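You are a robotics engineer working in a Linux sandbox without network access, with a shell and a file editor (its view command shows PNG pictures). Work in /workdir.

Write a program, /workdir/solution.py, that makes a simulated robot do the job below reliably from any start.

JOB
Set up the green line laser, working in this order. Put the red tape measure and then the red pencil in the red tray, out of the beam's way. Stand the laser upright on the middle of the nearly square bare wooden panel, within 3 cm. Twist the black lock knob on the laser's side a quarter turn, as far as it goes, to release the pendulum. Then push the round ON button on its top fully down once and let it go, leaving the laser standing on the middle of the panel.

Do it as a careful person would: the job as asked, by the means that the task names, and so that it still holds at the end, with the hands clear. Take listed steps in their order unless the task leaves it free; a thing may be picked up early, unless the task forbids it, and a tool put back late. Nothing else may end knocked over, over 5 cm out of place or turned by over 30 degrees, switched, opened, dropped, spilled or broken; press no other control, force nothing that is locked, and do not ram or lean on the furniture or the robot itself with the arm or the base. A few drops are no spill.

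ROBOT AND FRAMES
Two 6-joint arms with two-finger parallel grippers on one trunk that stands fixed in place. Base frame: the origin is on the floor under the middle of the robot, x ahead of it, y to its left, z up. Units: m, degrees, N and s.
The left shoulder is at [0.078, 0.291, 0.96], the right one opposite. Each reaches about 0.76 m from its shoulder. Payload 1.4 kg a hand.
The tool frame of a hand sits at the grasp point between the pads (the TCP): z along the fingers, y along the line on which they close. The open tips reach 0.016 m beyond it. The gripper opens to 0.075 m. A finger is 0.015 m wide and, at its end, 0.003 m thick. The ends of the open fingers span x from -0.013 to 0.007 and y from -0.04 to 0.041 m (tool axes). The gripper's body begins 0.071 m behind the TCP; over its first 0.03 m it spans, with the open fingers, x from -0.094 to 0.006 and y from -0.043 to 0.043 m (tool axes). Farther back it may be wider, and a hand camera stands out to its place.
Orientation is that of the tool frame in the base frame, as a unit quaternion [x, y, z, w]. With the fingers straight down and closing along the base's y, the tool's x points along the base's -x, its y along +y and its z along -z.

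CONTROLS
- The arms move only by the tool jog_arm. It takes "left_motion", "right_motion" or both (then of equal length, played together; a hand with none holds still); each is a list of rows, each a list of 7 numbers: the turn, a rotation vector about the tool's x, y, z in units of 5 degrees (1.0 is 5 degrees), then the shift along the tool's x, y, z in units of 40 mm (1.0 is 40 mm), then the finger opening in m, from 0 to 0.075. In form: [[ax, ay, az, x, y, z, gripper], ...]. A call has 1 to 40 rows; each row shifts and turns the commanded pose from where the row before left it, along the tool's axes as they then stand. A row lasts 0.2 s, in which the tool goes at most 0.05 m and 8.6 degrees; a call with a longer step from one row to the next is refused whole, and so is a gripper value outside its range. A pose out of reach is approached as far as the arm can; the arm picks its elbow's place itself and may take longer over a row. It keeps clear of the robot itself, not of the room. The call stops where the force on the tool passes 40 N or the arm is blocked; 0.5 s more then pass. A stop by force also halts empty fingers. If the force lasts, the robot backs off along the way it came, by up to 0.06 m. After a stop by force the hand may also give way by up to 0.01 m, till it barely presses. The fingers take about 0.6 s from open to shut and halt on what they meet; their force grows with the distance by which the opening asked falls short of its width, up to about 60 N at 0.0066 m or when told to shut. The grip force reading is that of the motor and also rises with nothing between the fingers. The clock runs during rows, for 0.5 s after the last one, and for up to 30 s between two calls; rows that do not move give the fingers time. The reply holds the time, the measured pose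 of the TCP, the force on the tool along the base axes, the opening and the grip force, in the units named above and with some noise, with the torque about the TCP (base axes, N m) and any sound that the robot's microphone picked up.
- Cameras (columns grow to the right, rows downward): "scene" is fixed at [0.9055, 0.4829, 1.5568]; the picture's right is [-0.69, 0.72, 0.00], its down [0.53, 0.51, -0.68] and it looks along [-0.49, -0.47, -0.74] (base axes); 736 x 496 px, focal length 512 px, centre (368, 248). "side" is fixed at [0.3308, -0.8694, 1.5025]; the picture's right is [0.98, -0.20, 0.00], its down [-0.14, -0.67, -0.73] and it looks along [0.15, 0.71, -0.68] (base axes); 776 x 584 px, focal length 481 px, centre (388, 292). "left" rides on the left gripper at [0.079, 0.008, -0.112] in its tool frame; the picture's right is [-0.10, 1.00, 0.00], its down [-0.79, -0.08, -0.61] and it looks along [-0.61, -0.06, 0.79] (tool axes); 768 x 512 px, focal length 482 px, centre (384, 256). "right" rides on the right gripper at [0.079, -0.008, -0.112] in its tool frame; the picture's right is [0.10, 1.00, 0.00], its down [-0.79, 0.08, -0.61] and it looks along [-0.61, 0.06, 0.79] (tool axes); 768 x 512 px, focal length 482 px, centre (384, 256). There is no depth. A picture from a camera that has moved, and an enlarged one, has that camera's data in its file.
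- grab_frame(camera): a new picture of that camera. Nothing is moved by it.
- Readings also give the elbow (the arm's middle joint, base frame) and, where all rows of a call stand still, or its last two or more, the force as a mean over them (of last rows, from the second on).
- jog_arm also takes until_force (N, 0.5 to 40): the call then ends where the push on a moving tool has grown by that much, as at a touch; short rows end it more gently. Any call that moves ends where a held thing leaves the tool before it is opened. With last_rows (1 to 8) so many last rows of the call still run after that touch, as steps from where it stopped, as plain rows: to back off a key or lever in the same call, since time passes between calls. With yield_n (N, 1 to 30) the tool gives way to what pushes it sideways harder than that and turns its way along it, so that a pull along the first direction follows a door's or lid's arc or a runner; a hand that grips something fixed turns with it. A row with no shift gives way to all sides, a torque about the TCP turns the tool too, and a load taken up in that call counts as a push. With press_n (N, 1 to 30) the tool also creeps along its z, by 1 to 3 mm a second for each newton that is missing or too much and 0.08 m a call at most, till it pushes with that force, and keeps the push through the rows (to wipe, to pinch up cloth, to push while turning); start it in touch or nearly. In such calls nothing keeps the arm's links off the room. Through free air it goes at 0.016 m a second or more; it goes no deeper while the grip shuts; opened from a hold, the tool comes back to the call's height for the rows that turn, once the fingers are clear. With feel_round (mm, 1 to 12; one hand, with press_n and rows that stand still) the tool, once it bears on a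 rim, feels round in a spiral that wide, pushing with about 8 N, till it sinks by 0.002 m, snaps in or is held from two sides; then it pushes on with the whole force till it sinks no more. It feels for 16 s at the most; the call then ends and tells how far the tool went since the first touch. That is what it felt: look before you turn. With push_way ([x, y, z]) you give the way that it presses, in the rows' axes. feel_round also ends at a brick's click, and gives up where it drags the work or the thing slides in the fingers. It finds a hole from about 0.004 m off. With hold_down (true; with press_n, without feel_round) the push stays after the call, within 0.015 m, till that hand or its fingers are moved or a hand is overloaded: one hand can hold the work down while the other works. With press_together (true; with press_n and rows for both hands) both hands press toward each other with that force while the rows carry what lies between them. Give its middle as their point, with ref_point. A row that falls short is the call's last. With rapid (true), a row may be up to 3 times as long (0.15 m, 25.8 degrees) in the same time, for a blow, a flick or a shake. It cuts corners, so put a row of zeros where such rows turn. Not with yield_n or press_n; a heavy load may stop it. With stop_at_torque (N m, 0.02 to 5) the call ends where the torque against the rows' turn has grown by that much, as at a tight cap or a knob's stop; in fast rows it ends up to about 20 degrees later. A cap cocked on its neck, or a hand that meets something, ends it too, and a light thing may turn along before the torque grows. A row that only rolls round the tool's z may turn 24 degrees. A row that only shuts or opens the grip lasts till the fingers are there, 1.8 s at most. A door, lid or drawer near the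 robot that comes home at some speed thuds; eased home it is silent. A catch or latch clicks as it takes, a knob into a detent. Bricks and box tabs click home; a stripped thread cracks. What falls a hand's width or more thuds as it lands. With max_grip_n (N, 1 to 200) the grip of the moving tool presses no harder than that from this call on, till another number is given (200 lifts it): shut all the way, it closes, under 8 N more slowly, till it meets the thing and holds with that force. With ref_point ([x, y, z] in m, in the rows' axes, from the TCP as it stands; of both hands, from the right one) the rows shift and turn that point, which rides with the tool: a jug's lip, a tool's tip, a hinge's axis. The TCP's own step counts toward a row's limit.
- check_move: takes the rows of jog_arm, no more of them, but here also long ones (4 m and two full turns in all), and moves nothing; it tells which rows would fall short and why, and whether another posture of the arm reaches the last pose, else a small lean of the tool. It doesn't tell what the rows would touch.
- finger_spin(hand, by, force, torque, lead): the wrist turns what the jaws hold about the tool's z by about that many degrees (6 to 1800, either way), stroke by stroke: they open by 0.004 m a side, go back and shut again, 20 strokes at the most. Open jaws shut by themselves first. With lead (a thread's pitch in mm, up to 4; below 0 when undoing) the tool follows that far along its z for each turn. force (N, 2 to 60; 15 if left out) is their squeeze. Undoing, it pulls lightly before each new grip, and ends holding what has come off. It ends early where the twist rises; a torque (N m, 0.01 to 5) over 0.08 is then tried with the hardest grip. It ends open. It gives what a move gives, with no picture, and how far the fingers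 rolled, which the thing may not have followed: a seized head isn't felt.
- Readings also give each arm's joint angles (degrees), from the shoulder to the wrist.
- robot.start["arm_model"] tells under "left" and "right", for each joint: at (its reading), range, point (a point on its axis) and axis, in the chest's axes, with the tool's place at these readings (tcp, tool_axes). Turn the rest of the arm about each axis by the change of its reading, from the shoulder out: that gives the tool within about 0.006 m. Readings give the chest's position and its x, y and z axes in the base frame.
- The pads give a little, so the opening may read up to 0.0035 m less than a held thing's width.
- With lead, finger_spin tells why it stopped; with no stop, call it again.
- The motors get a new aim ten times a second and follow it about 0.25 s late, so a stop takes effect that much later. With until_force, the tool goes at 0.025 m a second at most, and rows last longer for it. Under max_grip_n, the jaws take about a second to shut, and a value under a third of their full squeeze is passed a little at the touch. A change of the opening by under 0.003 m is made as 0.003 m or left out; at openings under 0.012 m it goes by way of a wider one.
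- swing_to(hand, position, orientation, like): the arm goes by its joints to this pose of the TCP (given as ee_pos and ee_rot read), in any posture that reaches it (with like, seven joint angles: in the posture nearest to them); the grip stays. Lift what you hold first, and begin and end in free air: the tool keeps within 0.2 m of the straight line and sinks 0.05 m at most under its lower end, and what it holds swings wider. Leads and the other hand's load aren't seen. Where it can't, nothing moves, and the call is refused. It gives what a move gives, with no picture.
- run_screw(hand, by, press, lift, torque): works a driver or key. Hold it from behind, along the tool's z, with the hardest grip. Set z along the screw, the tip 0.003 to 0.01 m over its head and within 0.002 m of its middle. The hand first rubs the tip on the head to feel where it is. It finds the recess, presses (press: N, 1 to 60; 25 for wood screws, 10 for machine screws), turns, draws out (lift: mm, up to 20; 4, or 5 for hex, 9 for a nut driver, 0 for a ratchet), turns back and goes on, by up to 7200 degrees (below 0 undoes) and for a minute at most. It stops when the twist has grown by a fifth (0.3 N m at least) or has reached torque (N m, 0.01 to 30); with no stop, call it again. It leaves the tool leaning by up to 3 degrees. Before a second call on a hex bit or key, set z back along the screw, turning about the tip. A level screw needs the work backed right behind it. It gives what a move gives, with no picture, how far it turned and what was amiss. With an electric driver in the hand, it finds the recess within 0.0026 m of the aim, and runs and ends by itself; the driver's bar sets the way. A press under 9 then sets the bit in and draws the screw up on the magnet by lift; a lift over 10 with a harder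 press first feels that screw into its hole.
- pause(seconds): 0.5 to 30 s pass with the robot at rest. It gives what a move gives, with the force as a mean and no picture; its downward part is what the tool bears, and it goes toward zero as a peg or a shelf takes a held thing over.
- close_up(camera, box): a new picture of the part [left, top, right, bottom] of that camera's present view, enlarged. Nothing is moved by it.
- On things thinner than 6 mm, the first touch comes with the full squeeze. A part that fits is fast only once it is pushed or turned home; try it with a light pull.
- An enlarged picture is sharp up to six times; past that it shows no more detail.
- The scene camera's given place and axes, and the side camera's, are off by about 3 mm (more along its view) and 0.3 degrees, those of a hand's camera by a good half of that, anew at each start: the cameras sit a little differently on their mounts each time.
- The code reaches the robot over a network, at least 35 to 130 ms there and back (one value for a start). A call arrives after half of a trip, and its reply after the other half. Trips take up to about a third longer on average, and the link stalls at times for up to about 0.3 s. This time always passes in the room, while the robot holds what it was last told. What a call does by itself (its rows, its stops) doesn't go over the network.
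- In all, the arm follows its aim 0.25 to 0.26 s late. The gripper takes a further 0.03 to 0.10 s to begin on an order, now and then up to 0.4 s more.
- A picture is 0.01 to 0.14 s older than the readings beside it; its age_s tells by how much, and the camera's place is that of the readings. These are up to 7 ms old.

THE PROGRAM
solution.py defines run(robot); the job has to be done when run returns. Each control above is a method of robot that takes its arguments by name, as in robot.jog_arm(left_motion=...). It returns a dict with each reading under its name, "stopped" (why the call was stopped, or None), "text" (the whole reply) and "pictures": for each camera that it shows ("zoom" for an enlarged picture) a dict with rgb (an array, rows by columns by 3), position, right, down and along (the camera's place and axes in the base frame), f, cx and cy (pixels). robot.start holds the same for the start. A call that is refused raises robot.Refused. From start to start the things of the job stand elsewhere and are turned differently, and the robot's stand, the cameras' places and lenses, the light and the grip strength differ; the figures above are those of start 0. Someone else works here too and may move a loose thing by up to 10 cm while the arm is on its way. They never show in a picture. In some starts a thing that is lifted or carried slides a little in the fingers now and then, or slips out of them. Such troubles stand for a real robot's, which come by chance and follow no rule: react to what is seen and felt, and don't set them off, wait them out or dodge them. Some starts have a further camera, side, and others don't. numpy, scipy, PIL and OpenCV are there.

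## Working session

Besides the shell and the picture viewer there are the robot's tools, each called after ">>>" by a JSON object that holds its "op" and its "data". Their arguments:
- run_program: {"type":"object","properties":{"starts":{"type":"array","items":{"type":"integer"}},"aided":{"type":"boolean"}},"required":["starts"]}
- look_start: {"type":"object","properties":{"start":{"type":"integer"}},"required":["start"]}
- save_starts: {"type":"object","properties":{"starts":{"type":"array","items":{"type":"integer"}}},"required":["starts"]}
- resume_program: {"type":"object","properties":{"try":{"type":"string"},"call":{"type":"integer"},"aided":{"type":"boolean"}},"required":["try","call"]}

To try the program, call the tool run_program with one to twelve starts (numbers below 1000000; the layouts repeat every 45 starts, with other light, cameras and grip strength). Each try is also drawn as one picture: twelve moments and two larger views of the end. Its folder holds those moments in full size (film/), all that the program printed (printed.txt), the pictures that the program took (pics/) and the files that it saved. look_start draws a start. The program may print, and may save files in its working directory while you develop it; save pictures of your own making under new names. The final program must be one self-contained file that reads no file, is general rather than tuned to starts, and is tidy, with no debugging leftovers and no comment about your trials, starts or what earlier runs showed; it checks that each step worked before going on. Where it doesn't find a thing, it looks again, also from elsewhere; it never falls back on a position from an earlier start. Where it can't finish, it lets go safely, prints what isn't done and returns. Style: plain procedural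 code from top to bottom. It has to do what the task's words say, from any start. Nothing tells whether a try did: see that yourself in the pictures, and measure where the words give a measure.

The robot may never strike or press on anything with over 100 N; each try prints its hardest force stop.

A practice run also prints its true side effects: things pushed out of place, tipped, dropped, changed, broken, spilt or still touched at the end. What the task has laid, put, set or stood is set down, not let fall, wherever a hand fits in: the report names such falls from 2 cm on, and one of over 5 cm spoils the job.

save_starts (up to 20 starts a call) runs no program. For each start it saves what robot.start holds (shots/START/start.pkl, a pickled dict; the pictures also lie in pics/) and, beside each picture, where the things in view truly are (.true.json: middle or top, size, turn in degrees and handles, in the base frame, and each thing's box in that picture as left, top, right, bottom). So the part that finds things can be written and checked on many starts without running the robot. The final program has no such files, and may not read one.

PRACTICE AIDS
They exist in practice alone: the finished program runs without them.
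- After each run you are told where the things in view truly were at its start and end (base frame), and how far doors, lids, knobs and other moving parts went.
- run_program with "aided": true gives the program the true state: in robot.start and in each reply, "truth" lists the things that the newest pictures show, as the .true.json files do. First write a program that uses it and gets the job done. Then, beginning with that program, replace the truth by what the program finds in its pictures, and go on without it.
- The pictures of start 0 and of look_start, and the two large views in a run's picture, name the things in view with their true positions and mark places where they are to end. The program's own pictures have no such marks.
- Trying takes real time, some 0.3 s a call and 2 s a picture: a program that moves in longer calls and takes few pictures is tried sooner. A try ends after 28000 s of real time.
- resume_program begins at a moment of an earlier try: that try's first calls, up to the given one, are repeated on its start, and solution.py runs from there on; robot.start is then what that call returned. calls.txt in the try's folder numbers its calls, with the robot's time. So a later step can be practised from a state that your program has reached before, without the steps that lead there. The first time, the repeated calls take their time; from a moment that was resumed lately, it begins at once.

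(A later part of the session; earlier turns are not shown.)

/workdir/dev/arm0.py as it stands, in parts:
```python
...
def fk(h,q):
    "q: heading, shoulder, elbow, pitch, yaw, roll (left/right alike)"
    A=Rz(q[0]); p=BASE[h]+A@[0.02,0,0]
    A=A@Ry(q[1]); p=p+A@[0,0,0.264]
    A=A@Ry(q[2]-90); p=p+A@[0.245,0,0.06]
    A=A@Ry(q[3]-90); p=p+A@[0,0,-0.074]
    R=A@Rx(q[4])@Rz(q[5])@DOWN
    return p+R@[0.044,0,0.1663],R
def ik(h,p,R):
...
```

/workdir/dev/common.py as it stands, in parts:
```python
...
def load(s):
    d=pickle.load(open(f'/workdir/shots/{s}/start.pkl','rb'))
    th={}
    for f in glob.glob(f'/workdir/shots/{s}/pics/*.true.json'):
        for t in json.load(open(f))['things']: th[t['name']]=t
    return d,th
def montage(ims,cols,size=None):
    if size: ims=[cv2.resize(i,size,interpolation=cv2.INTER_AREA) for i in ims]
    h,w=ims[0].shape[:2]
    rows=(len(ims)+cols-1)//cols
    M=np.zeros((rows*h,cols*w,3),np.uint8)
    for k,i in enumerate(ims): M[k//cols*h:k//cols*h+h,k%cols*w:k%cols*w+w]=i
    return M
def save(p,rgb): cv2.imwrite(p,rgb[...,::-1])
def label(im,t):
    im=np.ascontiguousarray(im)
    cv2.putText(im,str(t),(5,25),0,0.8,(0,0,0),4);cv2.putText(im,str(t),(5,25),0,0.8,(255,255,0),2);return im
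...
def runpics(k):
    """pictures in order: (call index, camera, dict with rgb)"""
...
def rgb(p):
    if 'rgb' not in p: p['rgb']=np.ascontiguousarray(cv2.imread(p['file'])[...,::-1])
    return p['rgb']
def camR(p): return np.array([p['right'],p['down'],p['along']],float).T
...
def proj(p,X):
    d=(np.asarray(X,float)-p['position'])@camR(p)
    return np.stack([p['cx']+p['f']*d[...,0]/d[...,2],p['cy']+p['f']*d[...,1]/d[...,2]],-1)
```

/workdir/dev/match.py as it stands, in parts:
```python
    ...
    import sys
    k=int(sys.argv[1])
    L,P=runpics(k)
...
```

>>> {"op": "run_program", "data": {"starts": [45,1,2], "aided": true}}

```text
start 45: the program ran to its end; ended at 125 s after 110 calls; force stops 0; side effects: none; picture: runs/007_start45/film.png
truly, at the start (base frame, m): tape measure middle [0.527, -0.222, 0.737], turned 4.0 degrees; coffee pod tray middle [0.531, -0.45, 0.745], turned 104.0 degrees; carpenter's pencil middle [0.518, -0.14, 0.724], turned 180.0 degrees; line laser middle [0.559, 0.309, 0.77], turned 58.0 degrees; bare wood panel middle [0.533, 0.065, 0.729], turned -90.0 degrees; laser pendulum lock middle [0.605, 0.28, 0.778], turned to 0.0 degrees (shut 0.0, open 90.0); line laser power button middle [0.546, 0.317, 0.822], slid to -0.0 (shut 0.0, open 0.004); cordless orbital sander switch middle [0.69, 0.16, 0.786], turned to -0.0 degrees (shut 0.0, open 50.0)
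truly, at the end (base frame, m): tape measure middle [0.527, -0.222, 0.737], turned 4.0 degrees; coffee pod tray middle [0.531, -0.45, 0.745], turned 104.0 degrees; carpenter's pencil middle [0.518, -0.14, 0.724], turned 180.0 degrees; line laser middle [0.559, 0.309, 0.77], turned 58.0 degrees; bare wood panel middle [0.533, 0.065, 0.729], turned -90.0 degrees; laser pendulum lock middle [0.605, 0.28, 0.778], turned to 0.0 degrees (shut 0.0, open 90.0); line laser power button middle [0.546, 0.317, 0.822], slid to -0.0 (shut 0.0, open 0.004); cordless orbital sander switch middle [0.69, 0.16, 0.786], turned to -0.0 degrees (shut 0.0, open 50.0)
truly, parts that move: laser pendulum lock turns from 0 (shut) to 90 (open) degrees: 0 at the start, 0 to 0 on the way, 0 at the end; line laser power button slides from 0 (shut) to 4 (open) mm: -0 at the start, -0 to -0 on the way, -0 at the end; cordless orbital sander switch turns from 0 (shut) to 50 (open) degrees: -0 at the start, -0 to -0 on the way, -0 at the end; battery pack test button slides from 0 (shut) to 4 (open) mm: -0 at the start, -0 to -0 on the way, -0 at the end; battery pack release latch turns from 0 (shut) to 14 (open) degrees: -0 at the start, -0 to -0 on the way, -0 at the end; drywall screw slides from 0 (shut) to 21 (open) mm: 0 at the start, 0 to 21 on the way, 0 at the end; cordless drill driver trigger slides from 0 (shut) to 8 (open) mm: -0 at the start, -0 to -0 on the way, -0 at the end; cordless orbital sander dust fan turns from 0 (shut) to 360 (open) degrees: 0 at the start, 0 to 0 on the way, 0 at the end
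.5] mm [-2.  -0.5 -5.5] F [5.5, -0.6, 1.0] None []
small steps
left t 111.4 q [-0.7 39.  68.9 58.2  7.1 64.5] dq [0.3 0.3 0.3 0.3 0.3 0.3] lag [ 0.3 -0.2  0.1 -0.1  0.   0.5] mm [-0.5 -2.2 -1.5] F [6.2, -1.0, 0.9] None []
left t 112.3 q [-0.4 39.3 69.2 58.5  7.4 64.8] dq [0.3 0.3 0.3 0.3 0.3 0.3] lag [0.2 0.  0.  0.1 0.3 0.2] mm [ 0.5 -2.6  0.3] F [-3.5, -0.8, -0.3] None []
left t 113.1 q [-0.1 39.6 69.5 58.8  7.7 65.1] dq [0.3 0.3 0.3 0.3 0.3 0.3] lag [0.3 0.3 0.1 0.  0.3 0.3] mm [ 0.6 -2.9  3.1] F [-2.5, -0.5, 0.2] None []
left t 114.0 q [ 0.2 39.9 69.8 59.1  8.  65.4] dq [0.3 0.3 0.3 0.3 0.3 0.3] lag [ 0.2  0.6 -0.3  0.4  0.3  0.1] mm [ 1.5 -2.6  4.1] F [2.7, -0.3, 1.3] None []
left t 114.8 q [ 0.5 40.2 70.1 59.4  8.3 65.7] dq [0.3 0.3 0.3 0.3 0.3 0.3] lag [0.4 0.7 0.  0.1 0.1 0.2] mm [ 1.1 -3.4  5.7] F [-4.8, -0.8, 0.4] None []
left t 115.7 q [ 1.5 41.2 71.1 60.4  9.3 66.7] dq [1. 1. 1. 1. 1. 1.] lag [ 0.2  0.9 -0.1  0.5  0.3  0.3] mm [ 3.1 -2.1  6.8] F [-0.3, -1.3, 1.8] None []
left t 116.5 q [ 1.2 40.9 70.8 60.1  9.  66.4] dq [-0.3 -0.3 -0.3 -0.3 -0.3 -0.3] lag [ 0.1  0.6 -0.3  0.2  0.  -0.1] mm [ 0.1 -0.   3. ] F [-2.0, -0.1, -0.1] None []
left t 117.3 q [ 0.9 40.6 70.5 59.8  8.7 66.1] dq [-0.3 -0.3 -0.3 -0.3 -0.3 -0.3] lag [-0.1  0.2 -0.3  0.  -0.3 -0.1] mm [-0.8  1.9  0.7] F [-2.4, 0.5, -0.1] None []
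left t 118.2 q [ 0.6 40.3 70.2 59.5  8.4 65.8] dq [-0.3 -0.3 -0.3 -0.3 -0.3 -0.3] lag [-0.2 -0.1 -0.4 -0.3 -0.3 -0.2] mm [-2.9  2.4 -2.8] F [-4.7, -0.7, -2.5] None []
left t 119.0 q [ 0.3 40.  69.9 59.2  8.1 65.5] dq [-0.3 -0.3 -0.3 -0.3 -0.3 -0.3] lag [-0.1 -0.4 -0.7  0.  -0.5 -0.4] mm [-2.9  2.6 -6.2] F [-6.0, 1.0, -3.5] None []
left t 119.9 q [-0.  39.7 69.6 58.9  7.8 65.2] dq [-0.3 -0.3 -0.3 -0.3 -0.3 -0.3] lag [-0.2 -0.6 -0.3 -0.3 -0.2 -0.5] mm [-2.6  2.6 -6.4] F [-0.7, 0.8, -2.2] None []
left t 120.7 q [-0.3 39.4 69.3 58.6  7.5 64.9] dq [-0.3 -0.3 -0.3 -0.3 -0.3 -0.3] lag [-0.2 -0.7 -0.4 -0.2 -0.3 -0.3] mm [-2.8  2.8 -7.2] F [8.1, 0.2, 0.3] None []
left t 121.5 q [-0.6 39.1 69.  58.3  7.2 64.6] dq [-0.3 -0.3 -0.3 -0.3 -0.3 -0.3] lag [-0.2 -0.6 -0.4  0.  -0.2 -0.5] mm [-1.8  2.6 -6.4] F [-4.4, 0.6, -1.5] None []
left t 122.4 q [-1.6 38.1 68.  57.3  6.2 63.6] dq [-1. -1. -1. -1. -1. -1.] lag [-0.1 -1.  -0.5 -0.5 -0.3 -0.5] mm [ -4.3   2.1 -10.3] F [7.2, 0.8, -1.0] None []
left t 125.2 q [-27.9  10.   92.   78.1  -0.3  27.6] dq [-26.2 -28.1  24.   20.7  -6.6 -36. ] lag [-0.2 -0.7  0.5 -0.1 -0.3 -0.5] mm [ 2.7  0.4 -1. ] F [3.0, -0.3, -0.4] None []

start 1: the program ran to its end; ended at 121 s after 110 calls; force stops 0; side effects: none; picture: runs/007_start1/film.png
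truly, at the start (base frame, m): tape measure middle [0.543, -0.268, 0.737], turned 102.0 degrees; coffee pod tray middle [0.459, -0.46, 0.745], turned -88.0 degrees; carpenter's pencil middle [0.436, -0.076, 0.724], turned -169.0 degrees; line laser middle [0.527, 0.297, 0.77], turned 104.0 degrees; bare wood panel middle [0.49, 0.06, 0.729], turned -180.0 degrees; laser pendulum lock middle [0.58, 0.31, 0.778], turned to 0.0 degrees (shut 0.0, open 90.0); line laser power button middle [0.512, 0.293, 0.822], slid to -0.0 (shut 0.0, open 0.004); battery pack test button middle [0.634, -0.36, 0.738], slid to -0.0 (shut 0.0, open 0.004)
truly, at the end (base frame, m): tape measure middle [0.543, -0.268, 0.737], turned 102.0 degrees; coffee pod tray middle [0.459, -0.46, 0.745], turned -88.0 degrees; carpenter's pencil middle [0.436, -0.076, 0.724], turned -169.0 degrees; line laser middle [0.527, 0.297, 0.77], turned 104.0 degrees; bare wood panel middle [0.49, 0.06, 0.729], turned -180.0 degrees; laser pendulum lock middle [0.58, 0.31, 0.778], turned to 0.0 degrees (shut 0.0, open 90.0); line laser power button middle [0.512, 0.293, 0.822], slid to -0.0 (shut 0.0, open 0.004); battery pack test button middle [0.634, -0.36, 0.738], slid to -0.0 (shut 0.0, open 0.004)
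truly, parts that move: laser pendulum lock turns from 0 (shut) to 90 (open) degrees: 0 at the start, 0 to 0 on the way, 0 at the end; line laser power button slides from 0 (shut) to 4 (open) mm: -0 at the start, -0 to -0 on the way, -0 at the end; battery pack test button slides from 0 (shut) to 4 (open) mm: -0 at the start, -0 to -0 on the way, -0 at the end; battery pack release latch turns from 0 (shut) to 14 (open) degrees: -0 at the start, -0 to -0 on the way, -0 at the end; drywall screw slides from 0 (shut) to 21 (open) mm: 0 at the start, 0 to 21 on the way, 21 at the end; cordless drill driver trigger slides from 0 (shut) to 8 (open) mm: -0 at the start, -0 to -0 on the way, -0 at the end; cordless drill driver chuck turns from 0 (shut) to 360 (open) degrees: 0 at the start, 0 to 0 on the way, 0 at the end; cordless orbital sander switch turns from 0 (shut) to 50 (open) degrees: -0 at the start, -0 to -0 on the way, -0 at the end
7 -0.1 -5.2] F [5.5, -0.4, 0.8] None []
small steps
left t 106.7 q [-0.7 39.  68.9 58.2  7.1 64.5] dq [0.3 0.3 0.3 0.3 0.3 0.3] lag [ 0.2 -0.3  0.  -0.2  0.1  0.3] mm [-1.2 -1.3 -2. ] F [3.0, -0.4, 0.7] None []
left t 107.5 q [-0.4 39.3 69.2 58.5  7.4 64.8] dq [0.3 0.3 0.3 0.3 0.3 0.3] lag [ 0.1  0.  -0.3  0.1  0.3  0.3] mm [-0.9 -1.4 -1.2] F [1.5, 0.0, 0.3] None []
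left t 108.3 q [-0.1 39.6 69.5 58.8  7.7 65.1] dq [0.3 0.3 0.3 0.3 0.3 0.3] lag [ 0.2  0.3 -0.2  0.1  0.4  0.3] mm [-0.3 -2.3  1.6] F [-1.4, 0.0, -0.3] None []
left t 109.1 q [ 0.2 39.9 69.8 59.1  8.  65.4] dq [0.3 0.3 0.3 0.3 0.3 0.3] lag [ 0.1  0.5 -0.3  0.2  0.5  0.2] mm [ 0.5 -2.   3.5] F [-2.8, 0.0, 0.0] None []
left t 109.9 q [ 0.5 40.2 70.1 59.4  8.3 65.7] dq [0.3 0.3 0.3 0.3 0.3 0.3] lag [ 0.2  0.9 -0.6  0.4  0.5  0.4] mm [-0.5 -2.6  4.2] F [3.6, 0.5, 2.1] None []
left t 110.7 q [ 1.5 41.2 71.1 60.4  9.3 66.7] dq [1. 1. 1. 1. 1. 1.] lag [ 0.1  1.1 -0.1  0.1  0.3  0. ] mm [ 1.2 -1.6  7.9] F [-1.3, -0.8, 0.6] None []
left t 111.5 q [ 1.2 40.9 70.8 60.1  9.  66.4] dq [-0.3 -0.3 -0.3 -0.3 -0.3 -0.3] lag [-0.   0.8 -0.4 -0.3  0.  -0.2] mm [-1.8 -0.2  3.9] F [-5.6, 1.1, -1.6] None []
left t 112.3 q [ 0.9 40.6 70.5 59.8  8.7 66.1] dq [-0.3 -0.3 -0.3 -0.3 -0.3 -0.3] lag [-0.2  0.5 -0.7 -0.4 -0.2 -0.4] mm [-4.   1.9  0.6] F [-6.0, 0.3, -1.4] None []
left t 113.1 q [ 0.6 40.3 70.2 59.5  8.4 65.8] dq [-0.3 -0.3 -0.3 -0.3 -0.3 -0.3] lag [-0.3  0.2 -0.5 -0.6 -0.2 -0.3] mm [-3.8  2.9 -0.9] F [-5.3, 0.4, -1.8] None []
left t 113.9 q [ 0.3 40.  69.9 59.2  8.1 65.5] dq [-0.3 -0.3 -0.3 -0.3 -0.3 -0.3] lag [-0.4 -0.1 -0.7 -0.3 -0.2 -0.3] mm [-4.1  3.7 -4. ] F [-3.6, -0.2, -2.6] None []
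left t 114.7 q [-0.  39.7 69.6 58.9  7.8 65.2] dq [-0.3 -0.3 -0.3 -0.3 -0.3 -0.3] lag [-0.2 -0.4 -0.5 -0.5 -0.5 -0.5] mm [-4.2  2.6 -5.2] F [-5.6, 0.7, -1.8] None []
left t 115.7 q [-0.3 39.4 69.3 58.6  7.5 64.9] dq [-0.3 -0.3 -0.3 -0.3 -0.3 -0.3] lag [-0.2 -0.7 -0.5 -0.3 -0.2 -0.3] mm [-3.8  2.4 -7.7] F [-6.6, -0.2, -3.2] None []
left t 116.5 q [-0.6 39.1 69.  58.3  7.2 64.6] dq [-0.3 -0.3 -0.3 -0.3 -0.3 -0.3] lag [-0.3 -0.9 -0.6 -0.3 -0.3 -0.2] mm [-4.   3.4 -9.9] F [2.7, -0.2, -0.4] None []
left t 117.2 q [-1.6 38.1 68.  57.3  6.2 63.6] dq [-1. -1. -1. -1. -1. -1.] lag [-0.2 -1.  -0.1 -0.5 -0.5 -0.2] mm [-2.6  3.6 -9.2] F [0.4, 0.7, -1.3] None []
left t 120.7 q [-38.4   5.3  86.7  87.4  -0.5  38.2] dq [-36.7 -32.8  18.7  30.1  -6.7 -25.4] lag [ 0.1 -0.2  0.2 -0.1 -0.1 -0.5] mm [ 0.2 -1.  -0. ] F [3.0, -1.5, 3.0] None []

start 2: the program ran to its end; ended at 115 s after 110 calls; force stops 0; side effects: none; picture: runs/007_start2/film.png
truly, at the start (base frame, m): tape measure middle [0.432, -0.211, 0.737], turned 146.0 degrees; coffee pod tray middle [0.538, -0.427, 0.745], turned 180.0 degrees; carpenter's pencil middle [0.528, -0.108, 0.724], turned -166.0 degrees; line laser middle [0.592, 0.297, 0.77], turned -20.0 degrees; bare wood panel middle [0.503, 0.056, 0.729], turned 164.0 degrees; laser pendulum lock middle [0.574, 0.246, 0.778], turned to 0.0 degrees (shut 0.0, open 90.0); line laser power button middle [0.597, 0.311, 0.822], slid to -0.0 (shut 0.0, open 0.004); cordless orbital sander switch middle [0.69, 0.21, 0.786], turned to -0.0 degrees (shut 0.0, open 50.0)
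truly, at the end (base frame, m): tape measure middle [0.432, -0.211, 0.737], turned 146.0 degrees; coffee pod tray middle [0.538, -0.427, 0.745], turned 180.0 degrees; carpenter's pencil middle [0.528, -0.108, 0.724], turned -166.0 degrees; line laser middle [0.592, 0.297, 0.77], turned -20.0 degrees; bare wood panel middle [0.503, 0.056, 0.729], turned 164.0 degrees; laser pendulum lock middle [0.574, 0.246, 0.778], turned to 0.0 degrees (shut 0.0, open 90.0); line laser power button middle [0.597, 0.311, 0.822], slid to -0.0 (shut 0.0, open 0.004); cordless orbital sander switch middle [0.69, 0.21, 0.786], turned to -0.0 degrees (shut 0.0, open 50.0)
truly, parts that move: laser pendulum lock turns from 0 (shut) to 90 (open) degrees: 0 at the start, 0 to 0 on the way, 0 at the end; line laser power button slides from 0 (shut) to 4 (open) mm: -0 at the start, -0 to -0 on the way, -0 at the end; cordless orbital sander switch turns from 0 (shut) to 50 (open) degrees: -0 at the start, -0 to -0 on the way, -0 at the end; battery pack release latch turns from 0 (shut) to 14 (open) degrees: -0 at the start, -0 to -0 on the way, -0 at the end; drywall screw slides from 0 (shut) to 21 (open) mm: 0 at the start, 0 to 21 on the way, 0 at the end; cordless drill driver trigger slides from 0 (shut) to 8 (open) mm: -0 at the start, -0 to -0 on the way, -0 at the end; cordless drill driver chuck turns from 0 (shut) to 360 (open) degrees: 0 at the start, 0 to 0 on the way, 0 at the end; battery pack test button slides from 0 (shut) to 4 (open) mm: -0 at the start, -0 to -0 on the way, -0 at the end
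-0.8  0.1 -3.7] F [1.6, -1.5, 0.0] None []
small steps
left t 102.1 q [-0.7 39.  68.9 58.2  7.1 64.5] dq [0.3 0.3 0.3 0.3 0.3 0.3] lag [ 0.2 -0.5  0.3 -0.2 -0.1  0.1] mm [ 0.1 -1.5 -2.6] F [2.0, -0.8, 0.3] None []
left t 102.9 q [-0.4 39.3 69.2 58.5  7.4 64.8] dq [0.3 0.3 0.3 0.3 0.3 0.3] lag [ 0.2 -0.2  0.2  0.   0.2  0.2] mm [ 1.2 -1.7  0.1] F [4.8, -0.9, 1.7] None []
left t 103.6 q [-0.1 39.6 69.5 58.8  7.7 65.1] dq [0.3 0.3 0.3 0.3 0.3 0.3] lag [ 0.3  0.1  0.4 -0.3  0.1  0.2] mm [ 0.8 -2.9  2.9] F [4.0, -0.9, 0.7] None []
left t 104.4 q [ 0.2 39.9 69.8 59.1  8.  65.4] dq [0.3 0.3 0.3 0.3 0.3 0.3] lag [0.2 0.4 0.2 0.1 0.3 0.3] mm [ 1.2 -1.6  4.5] F [2.6, 0.1, 1.2] None []
left t 105.3 q [ 0.5 40.2 70.1 59.4  8.3 65.7] dq [0.3 0.3 0.3 0.3 0.3 0.3] lag [ 0.3  0.6 -0.1  0.1  0.2  0.2] mm [ 0.6 -3.2  4.9] F [-8.8, 0.1, -1.4] None []
left t 106.2 q [ 1.5 41.2 71.1 60.4  9.3 66.7] dq [1. 1. 1. 1. 1. 1.] lag [ 0.2  0.8 -0.5  0.4  0.4  0.3] mm [ 0.1 -2.2  4.1] F [-6.3, -0.6, -1.1] None []
left t 107.0 q [ 1.2 40.9 70.8 60.1  9.  66.4] dq [-0.3 -0.3 -0.3 -0.3 -0.3 -0.3] lag [-0.1  0.5 -0.7 -0.1  0.1  0. ] mm [-3.1  0.3  0.6] F [-6.7, 0.7, -1.7] None []
left t 107.7 q [ 0.9 40.6 70.5 59.8  8.7 66.1] dq [-0.3 -0.3 -0.3 -0.3 -0.3 -0.3] lag [-0.1  0.2 -1.   0.1 -0.2 -0.3] mm [-3.9  1.5 -2.9] F [-5.6, 0.7, -1.6] None []
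left t 108.5 q [ 0.6 40.3 70.2 59.5  8.4 65.8] dq [-0.3 -0.3 -0.3 -0.3 -0.3 -0.3] lag [-0.3  0.  -1.   0.  -0.2 -0.2] mm [-4.6  2.5 -4.8] F [5.8, 0.6, 0.0] None []
left t 109.3 q [ 0.3 40.  69.9 59.2  8.1 65.5] dq [-0.3 -0.3 -0.3 -0.3 -0.3 -0.3] lag [-0.3 -0.3 -1.3 -0.1 -0.2 -0.2] mm [-6.2  3.5 -8.8] F [0.3, 0.3, -1.5] None []
left t 110.0 q [-0.  39.7 69.6 58.9  7.8 65.2] dq [-0.3 -0.3 -0.3 -0.3 -0.3 -0.3] lag [-0.2 -0.5 -0.4 -0.4 -0.4 -0.1] mm [-3.8  2.8 -6.2] F [-1.8, 0.6, -1.6] None []
left t 110.8 q [-0.3 39.4 69.3 58.6  7.5 64.9] dq [-0.3 -0.3 -0.3 -0.3 -0.3 -0.3] lag [-0.3 -0.6 -0.6 -0.3 -0.1 -0.1] mm [-4.4  2.9 -7.6] F [9.0, 0.8, 0.5] None []
left t 111.6 q [-0.6 39.1 69.  58.3  7.2 64.6] dq [-0.3 -0.3 -0.3 -0.3 -0.3 -0.3] lag [-0.2 -0.7 -0.9 -0.2 -0.4 -0.1] mm [ -5.3   3.2 -10.3] F [0.7, -0.5, -1.5] None []
left t 112.3 q [-1.6 38.1 68.  57.3  6.2 63.6] dq [-1. -1. -1. -1. -1. -1.] lag [-0.1 -0.6 -1.1  0.  -0.4 -0.6] mm [ -5.1   2.2 -10.7] F [-2.6, -0.1, -3.1] None []
left t 115.3 q [-29.8  12.7  88.8  78.5   0.4  29.7] dq [-28.2 -25.4  20.8  21.2  -5.9 -33.9] lag [-0.  -0.7  0.2  0.3 -0.1 -0.5] mm [ 3.2 -1.3 -2.9] F [3.6, -0.6, 0.7] None []
```

```bash
cd /workdir/dev; sed -i "s|^def rundir(k).*|def rundir(k): return glob.glob(f'/workdir/runs/{k:03d}_*')[0] if isinstance(k,int) else glob.glob('/workdir/runs/%03d_start%s'%(int(k.split('_')[0]),k.split('_')[1]))[0]|" common.py; sed -i 's/k=int(sys.argv\[1\])/k=sys.argv[1]/; s/^    cv2.imwrite.*//' match.py; for s in 45 1 2; do python3 match.py 7_$s > m_$s.txt; done; cut -c1-120 m_1.txt; grep -c fail m_*.txt; python3 -c "
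from common import *
ims=[]
for k in ('7_45','7_1'):
  L,P=runpics(k)
  ims+=[label(cv2.resize(rgb(p),(480,330),interpolation=cv2.INTER_AREA),i) for i,c,p in P if c=='zoom' and i>8]
save('z.png',montage(ims,4))
"
```

```text
0 right 125 141 0.50 rot [-0.1 -2.8  1.8] tcp [18.  -9.2 -2.8] [-27.2, 5.3, 0.0, 97.7, 76.8, 90.5, -27.0] 0.6
0 left 164 188 0.71 rot [2.1 0.  0.1] tcp [21.2 -3.9 -5.2] [38.3, 5.4, 0.0, 86.6, 87.5, 89.5, 38.2] 0.7
10 right 79 96 0.43 rot [ 0.7 -3.3  1.5] tcp [14.9 -3.6 -1.5] [-7.0, 45.7, 0.0, 56.9, 74.8, 83.3, -87.0] 0.6
12 right 105 115 0.48 rot [ 1.3 -1.7  2. ] tcp [13.4 -5.3  2.9] [24.4, 23.8, 0.0, 90.7, 45.8, 97.7, 60.4] 0.6
14 right 171 186 0.60 rot [ 1.9 -1.6  1.9] tcp [14.4 -5.2  0.6] [27.5, 35.0, 0.0, 73.9, 65.8, 95.5, 60.8] 0.6
18 right 87 89 0.34 rot [ 0.5 -3.   1.9] tcp [15.7 -2.2  0.4] [0.0, 33.2, 0.0, 79.6, 47.4, 83.5, -45.1] 0.6
20 right 50 55 0.40 rot [ 0.3 -2.1  2. ] tcp [13.2 -5.6  3. ] [-1.5, 45.5, 0.0, 55.7, 61.5, 85.0, 31.7] 0.5
22 right 43 54 0.83 rot [ 0.7 -2.3  1.6] tcp [15.  -6.4  0.1] [-0.7, 38.2, 0.0, 72.0, 60.3, 92.1, 9.2] 0.5
26 right 130 149 0.50 rot [-0.  -3.6  1.8] tcp [18.1 -4.1 -1.3] [-15.6, 22.2, 0.0, 92.1, 60.6, 71.5, -64.3] 0.6
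28 right 120 130 0.43 rot [ 1.8 -2.2  1.8] tcp [17.  -2.2 -3.1] [20.1, 28.2, 0.0, 86.3, 57.1, 98.3, -19.4] 0.6
30 right 135 143 0.87 rot [ 1.4 -2.6  1.8] tcp [16.5 -4.4 -0.5] [27.7, 27.5, 0.0, 89.0, 46.0, 82.7, 20.3] 0.6
32 right 92 100 0.55 rot [ 1.9 -1.8  2. ] tcp [16.4 -1.1 -2.9] [25.2, 36.7, 0.0, 72.8, 66.9, 97.2, 7.5] 0.6
34 right 82 98 0.41 rot [ 1.7 -2.2  2.1] tcp [16.6  0.9 -1.9] [25.2, 26.3, 0.0, 88.9, 50.0, 95.5, -43.4] 0.6
36 right 62 79 0.42 rot [ 1.7 -2.3  2. ] tcp [17.9 -0.8 -1.1] [25.6, 21.0, 0.0, 96.8, 44.8, 91.3, -40.7] 0.6
38 right 61 73 0.95 rot [-0.  -2.9  2.1] tcp [ 9.1 -4.2  0.8] [-4.8, 43.9, 0.0, 63.3, 59.6, 82.0, 82.0] 0.5
40 right 94 104 0.64 rot [ 1.  -2.2  1.8] tcp [15.9 -5.7  1.2] [9.9, 30.8, 0.0, 79.8, 56.4, 89.9, 10.4] 0.6
42 right 53 65 0.48 rot [ 1.  -2.4  2.2] tcp [13.8 -6.1  1.2] [4.4, 29.5, 0.0, 81.1, 59.1, 87.5, 45.7] 0.6
44 right 96 103 0.47 rot [ 1.5 -1.9  1.9] tcp [15.3 -3.1  0.3] [27.4, 31.9, 0.0, 77.2, 55.5, 95.2, 23.1] 0.6
61 left 123 143 0.31 rot [1.1 0.6 0.3] tcp [ 16.2 -10.6  -7.3] [-1.0, 20.1, 0.0, 95.4, 52.5, 105.3, 70.2] 0.5
63 left 90 101 0.39 rot [1.8 1.  1. ] tcp [16.3 -7.6 -7.7] [10.9, 17.8, 0.0, 101.3, 39.5, 88.0, 31.8] 0.5
65 left 112 119 0.49 rot [2.  0.2 0.5] tcp [16.1 -6.7 -7.1] [18.4, 31.6, 0.0, 77.9, 65.5, 101.0, 42.0] 0.5
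69 left 93 99 0.38 rot [2.1 0.9 0.5] tcp [15.6 -9.2 -7.7] [9.1, 30.9, 0.0, 82.3, 58.4, 82.1, 30.2] 0.5
71 left 95 133 0.68 rot [ 1.4  0.4 -0. ] tcp [ 13.8 -11.6  -6.6] [4.6, 37.4, 0.0, 69.0, 67.3, 102.2, 90.7] 0.6
73 left 101 129 0.87 rot [2.1 0.8 0.5] tcp [16.9 -3.  -1.9] [21.0, 42.4, 0.0, 59.6, 75.3, 85.1, -39.8] 0.6
77 left 141 149 0.76 rot [0.8 1.2 0.3] tcp [ 16.  -13.7  -7.5] [-13.1, 28.1, 0.0, 86.9, 57.6, 90.0, 32.3] 0.5
79 left 91 112 0.31 rot [ 2.2 -0.3  0.4] tcp [18.9 -4.  -7.4] [36.2, 41.4, 0.0, 62.7, 76.0, 104.7, 42.8] 0.5
81 left 106 110 0.34 rot [2.1 0.3 0.4] tcp [16.2 -6.8 -9.3] [21.8, 20.3, 0.0, 97.9, 47.1, 93.9, 64.1] 0.6
83 left 142 150 0.90 rot [1.2 1.3 0.4] tcp [ 15.8 -12.8  -5.7] [-8.7, 23.9, 0.0, 90.5, 53.7, 84.6, 15.8] 0.6
85 left 110 120 0.59 rot [2.  0.6 0.7] tcp [15.  -2.3 -2.5] [36.3, 48.7, 0.0, 48.5, 64.4, 106.1, 12.5] 0.6
87 left 103 109 0.80 rot [2.2 0.7 0.4] tcp [15.3 -5.2 -2.2] [26.8, 46.7, 0.0, 52.0, 76.2, 96.9, 2.2] 0.6
89 left 52 55 0.30 rot [0.2 1.4 0.4] tcp [17.5 -5.4 -6.5] [11.9, 29.4, 0.0, 88.9, 54.1, 100.2, -73.1] 0.5
91 left 103 121 0.83 rot [1.  2.1 0.4] tcp [ 16.7 -10.5  -3.9] [-10.0, 26.7, 0.0, 87.7, 54.6, 82.1, -60.6] 0.6
93 left 130 150 0.97 rot [2.3 0.3 0.5] tcp [17.  -2.7 -2.4] [39.5, 41.7, 0.0, 61.3, 70.2, 96.4, -5.1] 0.6
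95 left 70 80 0.45 rot [1.2 1.  0.4] tcp [14.8 -9.8 -8.3] [1.1, 39.3, 0.0, 68.6, 58.4, 97.0, 63.9] 0.5
m_1.txt:0
m_2.txt:0
m_45.txt:0
```

View /workdir/dev/z.png

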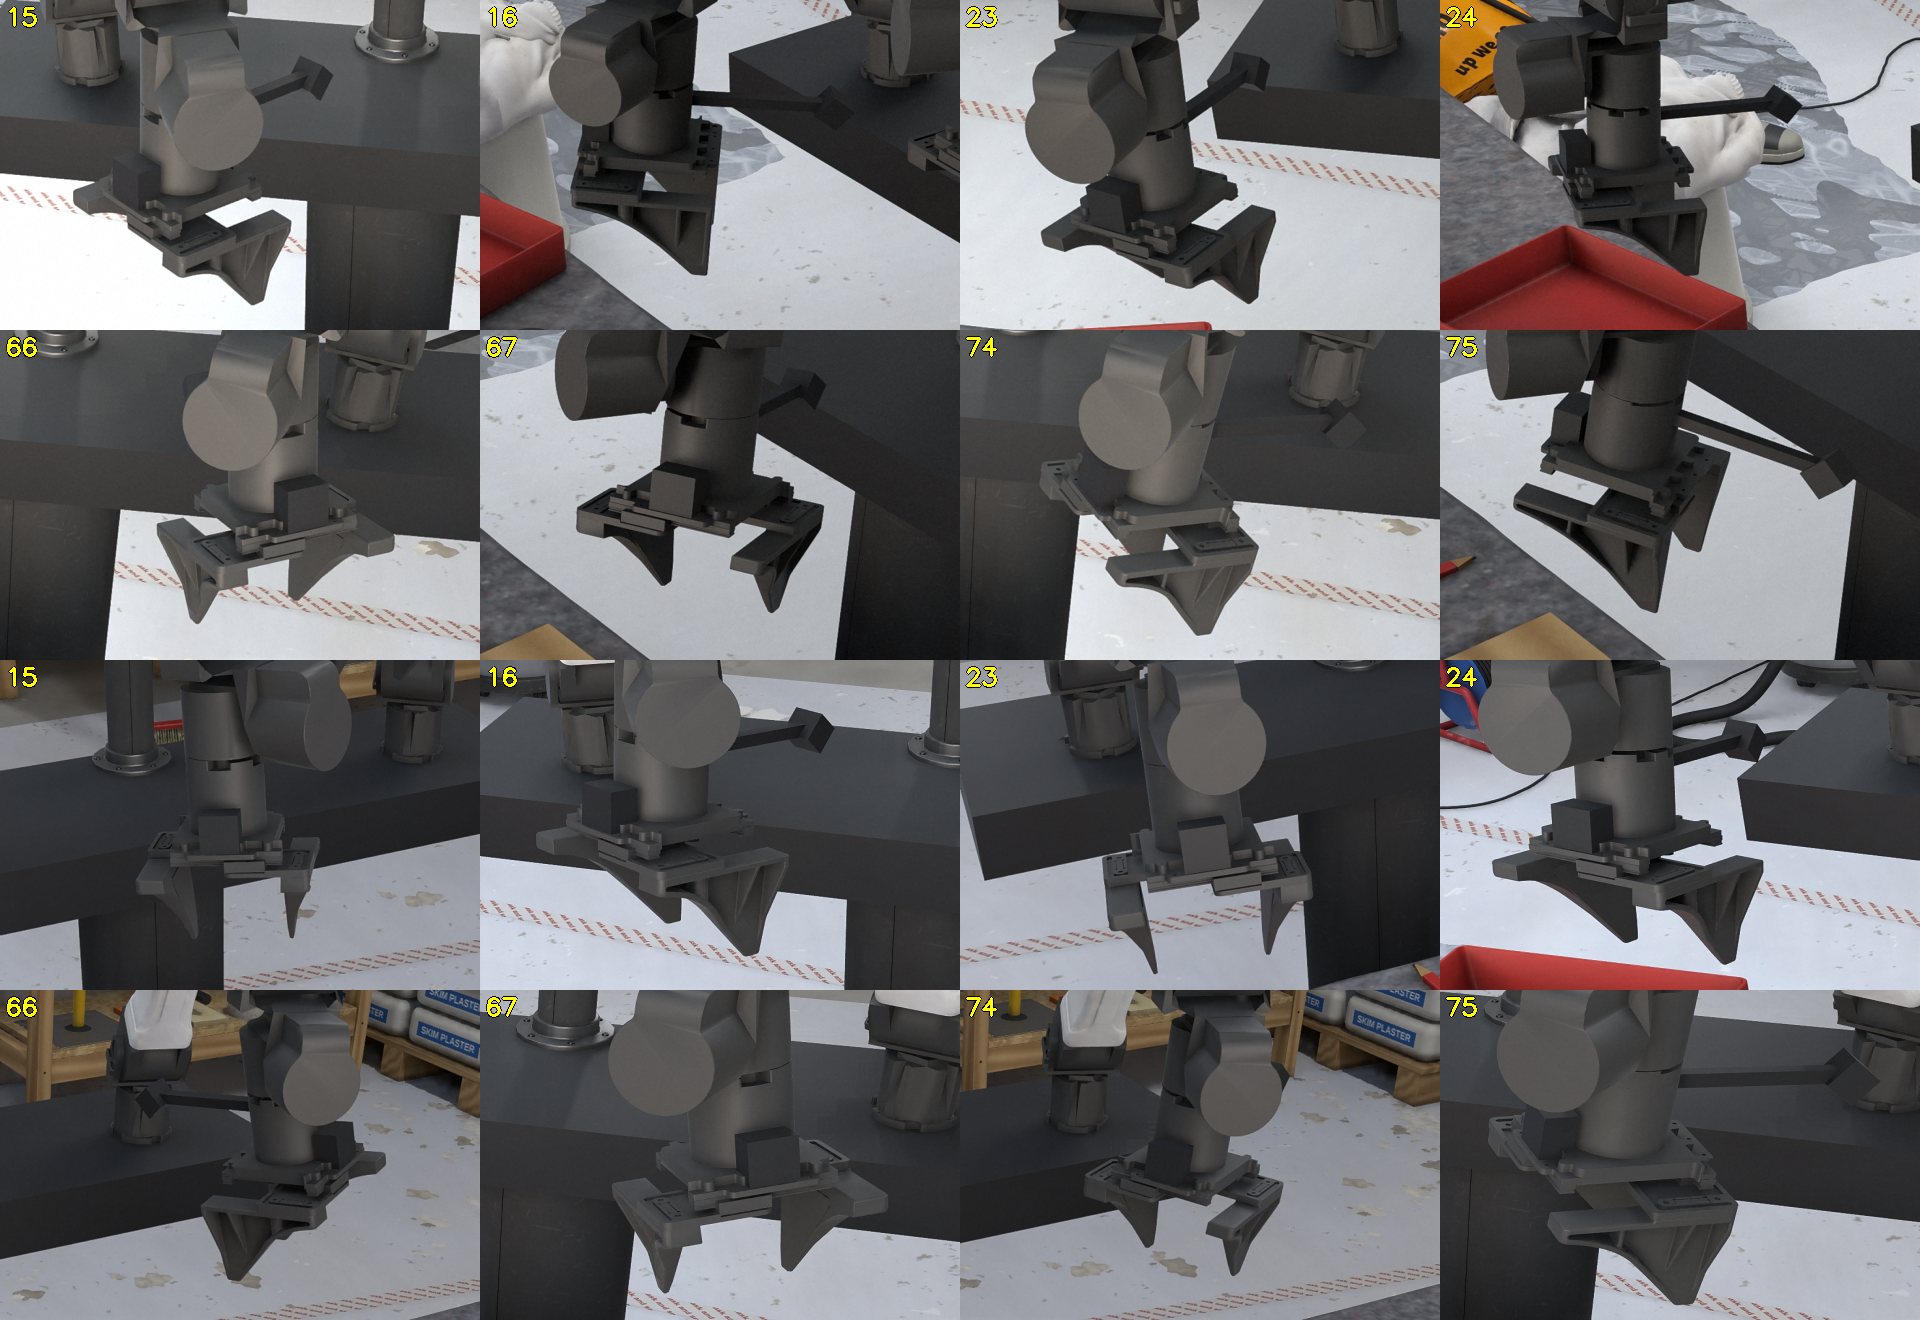

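```bash
cd /workdir/dev; cat > fit2.py <<'E'
from common import *
from arm0 import *
import sys
MP={'left':np.array([0.0790,0.0077,-0.1130]),'right':np.array([0.0787,-0.0076,-0.1121])}
def mount(h):
    s=1 if h=='left' else -1
    a=np.array([-0.6092,-0.0595*s,0.7908]);r=np.array([-0.0972*s,0.9953,0]);a/=np.linalg.norm(a);r-=a*(a@r);r/=np.linalg.norm(r)
    return np.array([r,np.cross(a,r),a]).T
def jac(h,q):
    p,R=fk(h,q);Jp=[];Jr=[]
    for k in range(6):
        d=np.zeros(6);d[k]=0.01;a,A=fk(h,q+d);Jp.append((a-p)*100*1000);Jr.append(Rot.from_matrix(A@R.T).as_rotvec(degrees=True)*100)
    return np.array(Jp).T,np.array(Jr).T
def data(k,h):
    st,out=pickle.load(open(f'loc{k}.pkl','rb'));D=[]
    for i,c,p,q,r in out:
        if c!=h: continue
        Rr=Rot.from_matrix(camR(p)@mount(h).T).as_matrix();Rt=camR(q)@mount(h).T
        pr=p['position']-Rr@MP[h];pt=q['position']-Rt@MP[h]
        D.append((ik(h,pr,Rr),pr,Rr,(pt-pr)*1000,Rot.from_matrix(Rt@Rr.T).as_rotvec(degrees=True),r))
    return D
if __name__=='__main__':
  for k in ('7_45','7_1','7_2'):
    for h in ('left','right'):
        D=data(k,h)
        A=np.vstack([np.c_[jac(h,d[0])[1][:,[0,1,4,5]],d[2][:,:2]] for d in D]);b=np.concatenate([d[4] for d in D])
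        x=np.linalg.lstsq(A[:,:4],b,rcond=None)[0];print(k,h,'rot',x,'res',(b-A[:,:4]@x).reshape(-1,3).std(0))
        b=np.concatenate([d[3] for d in D])
        for name,f in (('const',lambda d:np.eye(3)),('const+tool',lambda d:np.c_[np.eye(3),d[2]]),('const+J',lambda d:np.c_[np.eye(3),jac(h,d[0])[0]]),('const+tool+J',lambda d:np.c_[np.eye(3),d[2],jac(h,d[0])[0][:,:5]])):
            A=np.vstack([f(d) for d in D]);x=np.linalg.lstsq(A,b,rcond=None)[0];print('    ',name,np.round(x,2),'res',np.round((b-A@x).reshape(-1,3).std(0),2))
E
python3 fit2.py
```

```text
7_45 left rot [-0.5567 -2.5579  0.6569  0.2073] res [0.3911 0.1838 0.1485]
     const [11.49 -0.93 -1.66] res [1.25 2.35 1.56]
     const+tool [10.52 -0.45 -5.36 -2.26 -0.82 -3.44] res [1.3  1.76 1.43]
     const+J [ 4.6   2.34  0.92 -0.52  0.23  0.29 -2.23  0.72 -0.16] res [1.01 1.23 0.97]
     const+tool+J [ 4.8   2.58 -0.24 -1.31  0.07 -0.09 -0.55  0.2   0.13 -1.81  0.6 ] res [0.9  1.05 0.91]
7_45 right rot [-0.7959  3.3416  1.0069 -4.3975] res [0.236  0.1559 0.1281]
     const [10.06 -0.8  -2.12] res [2.98 4.72 2.1 ]
     const+tool [10.2  -2.97 -5.41 -1.23  3.09 -3.14] res [1.73 4.82 1.99]
     const+J [25.44 -1.6   2.42 -0.58  0.33  0.29  3.37  1.87 -4.11] res [1.33 1.24 1.07]
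     const+tool+J [26.54 -1.9  -9.17 -1.57  3.47 -6.88 -0.3   0.02 -0.31  4.27  1.29] res [0.79 1.07 0.98]
7_1 left rot [-0.5978  1.2818  1.5619  0.8008] res [0.4593 0.3529 0.1739]
     const [16.43 -7.4  -5.84] res [1.63 3.57 2.31]
     const+tool [18.18 -8.32 -4.5   2.62  1.66  0.94] res [2.01 2.67 2.19]
     const+J [ 26.72 -10.69  -8.24  -0.52  -0.18  -0.35   3.11   1.53   0.13] res [1.18 1.53 1.85]
     const+tool+J [ 26.98 -11.06 -10.59   1.22  -0.16  -2.13  -0.43  -0.24  -0.37   2.95   1.61] res [1.25 1.08 1.88]
7_1 right rot [-0.4739 -2.6119  1.1366  2.2172] res [0.1661 0.2754 0.1574]
     const [15.34 -4.02 -0.25] res [2.16 2.38 1.8 ]
     const+tool [13.93 -2.45 -3.87 -2.62 -2.31 -3.34] res [0.96 1.67 2.03]
     const+J [ 9.65 -3.54 -4.42 -0.74  0.01 -0.87 -0.4   2.14  3.95] res [1.44 1.75 1.17]
     const+tool+J [ 9.12 -4.96 -9.8  -2.36 -2.67 -1.47 -0.38 -0.24 -1.31  0.29  1.61] res [1.08 1.28 1.15]
7_2 left rot [ 0.1875 -4.4961  0.4322 -0.3975] res [0.2716 0.1973 0.1276]
     const [ 0.15 -6.9   2.74] res [0.75 4.52 2.33]
     const+tool [-0.51 -5.77 -5.12 -2.75 -1.59 -7.64] res [1.46 3.8  2.21]
     const+J [-15.81  -5.19   4.57   0.22   0.16   0.28  -4.31   0.09  -0.72] res [0.28 0.86 0.62]
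     const+tool+J [-15.51  -5.29   2.11  -0.06   0.47  -1.65   0.27   0.11   0.17  -4.16   0.04] res [0.26 0.82 0.64]
7_2 right rot [-0.2985 -3.1995  0.3115 -0.5686] res [0.2468 0.1292 0.1058]
     const [ 2.54 -1.78  1.76] res [0.96 2.25 1.57]
     const+tool [ 2.87 -1.74 -3.35 -1.05  0.2  -5.11] res [1.08 1.95 1.6 ]
     const+J [-5.73 -3.93  0.77 -0.04 -0.65  0.96 -3.07  0.38  0.82] res [0.47 0.91 0.48]
     const+tool+J [-6.25 -4.79 -0.06 -1.06 -0.52 -0.38  0.1  -0.66  0.91 -3.01  0.28] res [0.32 0.71 0.46]
```

```bash
cd /workdir/dev; cat > lag.py <<'E'
import re,numpy as np,glob
np.set_printoptions(precision=2,suppress=True,linewidth=200)
for f in sorted(glob.glob('../runs/007*/printed.txt')):
  for h in ('left','right'):
    Q=[];D=[];L=[]
    for l in open(f):
        if not l.startswith(h): continue
        v=[np.array(x.split(),float) for x in re.findall(r'\[([-0-9. ]+)\]',l)[:3]]
        if 'None []' not in l: print(l)
        if np.abs(v[1]).max()>2: Q.append(v[0]);D.append(v[1]);L.append(v[2])
    D=np.array(D);L=np.array(L)
    o=[]
    for j in range(6):
        m=np.abs(D[:,j])>3;A=np.c_[np.sign(D[m,j]),np.ones(m.sum())];x=np.linalg.lstsq(A,L[m,j],rcond=None)[0];o.append([*x,(L[m,j]-A@x).std()])
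    o=np.array(o).T;print(f[8:20],h,'dead',o[0],'bias',o[1],'sd',o[2])
E
python3 lag.py
cat > fing.py <<'E'
from common import *
from fit2 import mount,MP
ims=[]
for h in ('left','right'):
    G=[]
    for s in range(60):
        g=np.log(load(s)[0]['pictures'][h]['rgb'].astype(np.float32).mean(2)+10);g=cv2.GaussianBlur(g,(0,0),1.0)
        G.append(np.minimum(np.hypot(cv2.Sobel(g,cv2.CV_32F,1,0),cv2.Sobel(g,cv2.CV_32F,0,1)),0.6))
    ref=G[0]
    for it in range(3):
        A=[];W=[]
        for g in G:
            if it==0: M=np.eye(2,3,dtype=np.float32)
            best=None
            for sc in np.arange(0.96,1.041,0.004):
                M=cv2.getRotationMatrix2D((384,230),0,sc);w=cv2.warpAffine(g,M,(768,512))
                T=ref[160:330,150:620];c=cv2.matchTemplate(w[135:355,125:645],T,cv2.TM_CCOEFF_NORMED);_,v,_,l=cv2.minMaxLoc(c)
                if best is None or v>best[0]: best=(v,sc,l[0]-25,l[1]-25)
            W.append(best)
        W=np.array(W);m=W.mean(0)
        for g,(v,sc,dx,dy) in zip(G,W):
            M=cv2.getRotationMatrix2D((384,230),0,sc/m[1]);M[:,2]-=[dx-m[2],dy-m[3]];A.append(cv2.warpAffine(g,M,(768,512)))
        ref=np.mean(A,0)
    print(h,m,W.std(0),np.abs(W-m).max(0))
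    np.save(f'fing_{h}.npy',ref)
    im=cv2.cvtColor(cv2.resize(np.clip(ref*500,0,255).astype(np.uint8)[140:460],None,fx=2,fy=2),cv2.COLOR_GRAY2RGB)
    for x in range(0,768,50):
        for y in range(150,460,50): cv2.drawMarker(im,(x*2,(y-140)*2),(255,255,0),0,6)
    p=dict(position=MP[h],right=mount(h)[:,0],down=mount(h)[:,1],along=mount(h)[:,2],f=481.6,cx=384,cy=256)
    for y in (-0.0375,0.0375):
        for x,z in ((0.007,0.016),(-0.013,0.016),(0,0),(0.006,-0.02),(0.006,-0.04)):
            u,v=proj(p,[x,y,z]);cv2.circle(im,(int(u*2),int((v-140)*2)),3,(255,0,0),-1)
    ims.append(im)
save('z.png',montage(ims,1))
E
python3 fing.py
```

```text
007_start1/p left dead [0.04 0.71 0.38 0.23 0.34 0.28] bias [ 0.02  0.11 -0.22 -0.03  0.01 -0.  ] sd [0.16 0.24 0.41 0.33 0.17 0.2 ]
007_start1/p right dead [0.2  0.72 0.52 0.15 0.31 0.41] bias [-0.1  -0.03 -0.2  -0.03  0.02  0.11] sd [0.17 0.22 0.47 0.27 0.11 0.16]
007_start2/p left dead [0.09 0.62 0.2  0.17 0.31 0.29] bias [-0.02 -0.11 -0.09 -0.03 -0.01 -0.02] sd [0.12 0.28 0.48 0.3  0.14 0.17]
007_start2/p right dead [0.05 0.65 0.33 0.32 0.34 0.34] bias [ 0.03 -0.18 -0.   -0.06 -0.11  0.11] sd [0.16 0.21 0.34 0.26 0.08 0.2 ]
007_start45/ left dead [0.13 0.71 0.46 0.28 0.34 0.33] bias [ 0.01  0.12 -0.32  0.13 -0.01  0.03] sd [0.1  0.12 0.24 0.21 0.14 0.17]
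007_start45/ right dead [0.16 0.74 0.38 0.25 0.3  0.28] bias [-0.02 -0.02 -0.03 -0.05 -0.05  0.05] sd [0.1  0.15 0.22 0.2  0.16 0.14]
left [0.5939 0.9997 0.0333 0.0667] [0.0327 0.0141 3.6146 4.4192] [0.0714 0.0357 9.0333 9.9333]
right [ 0.5606  1.      0.     -0.0667] [0.0458 0.0132 3.4303 4.366 ] [ 0.1076  0.04    8.     10.0667]
```

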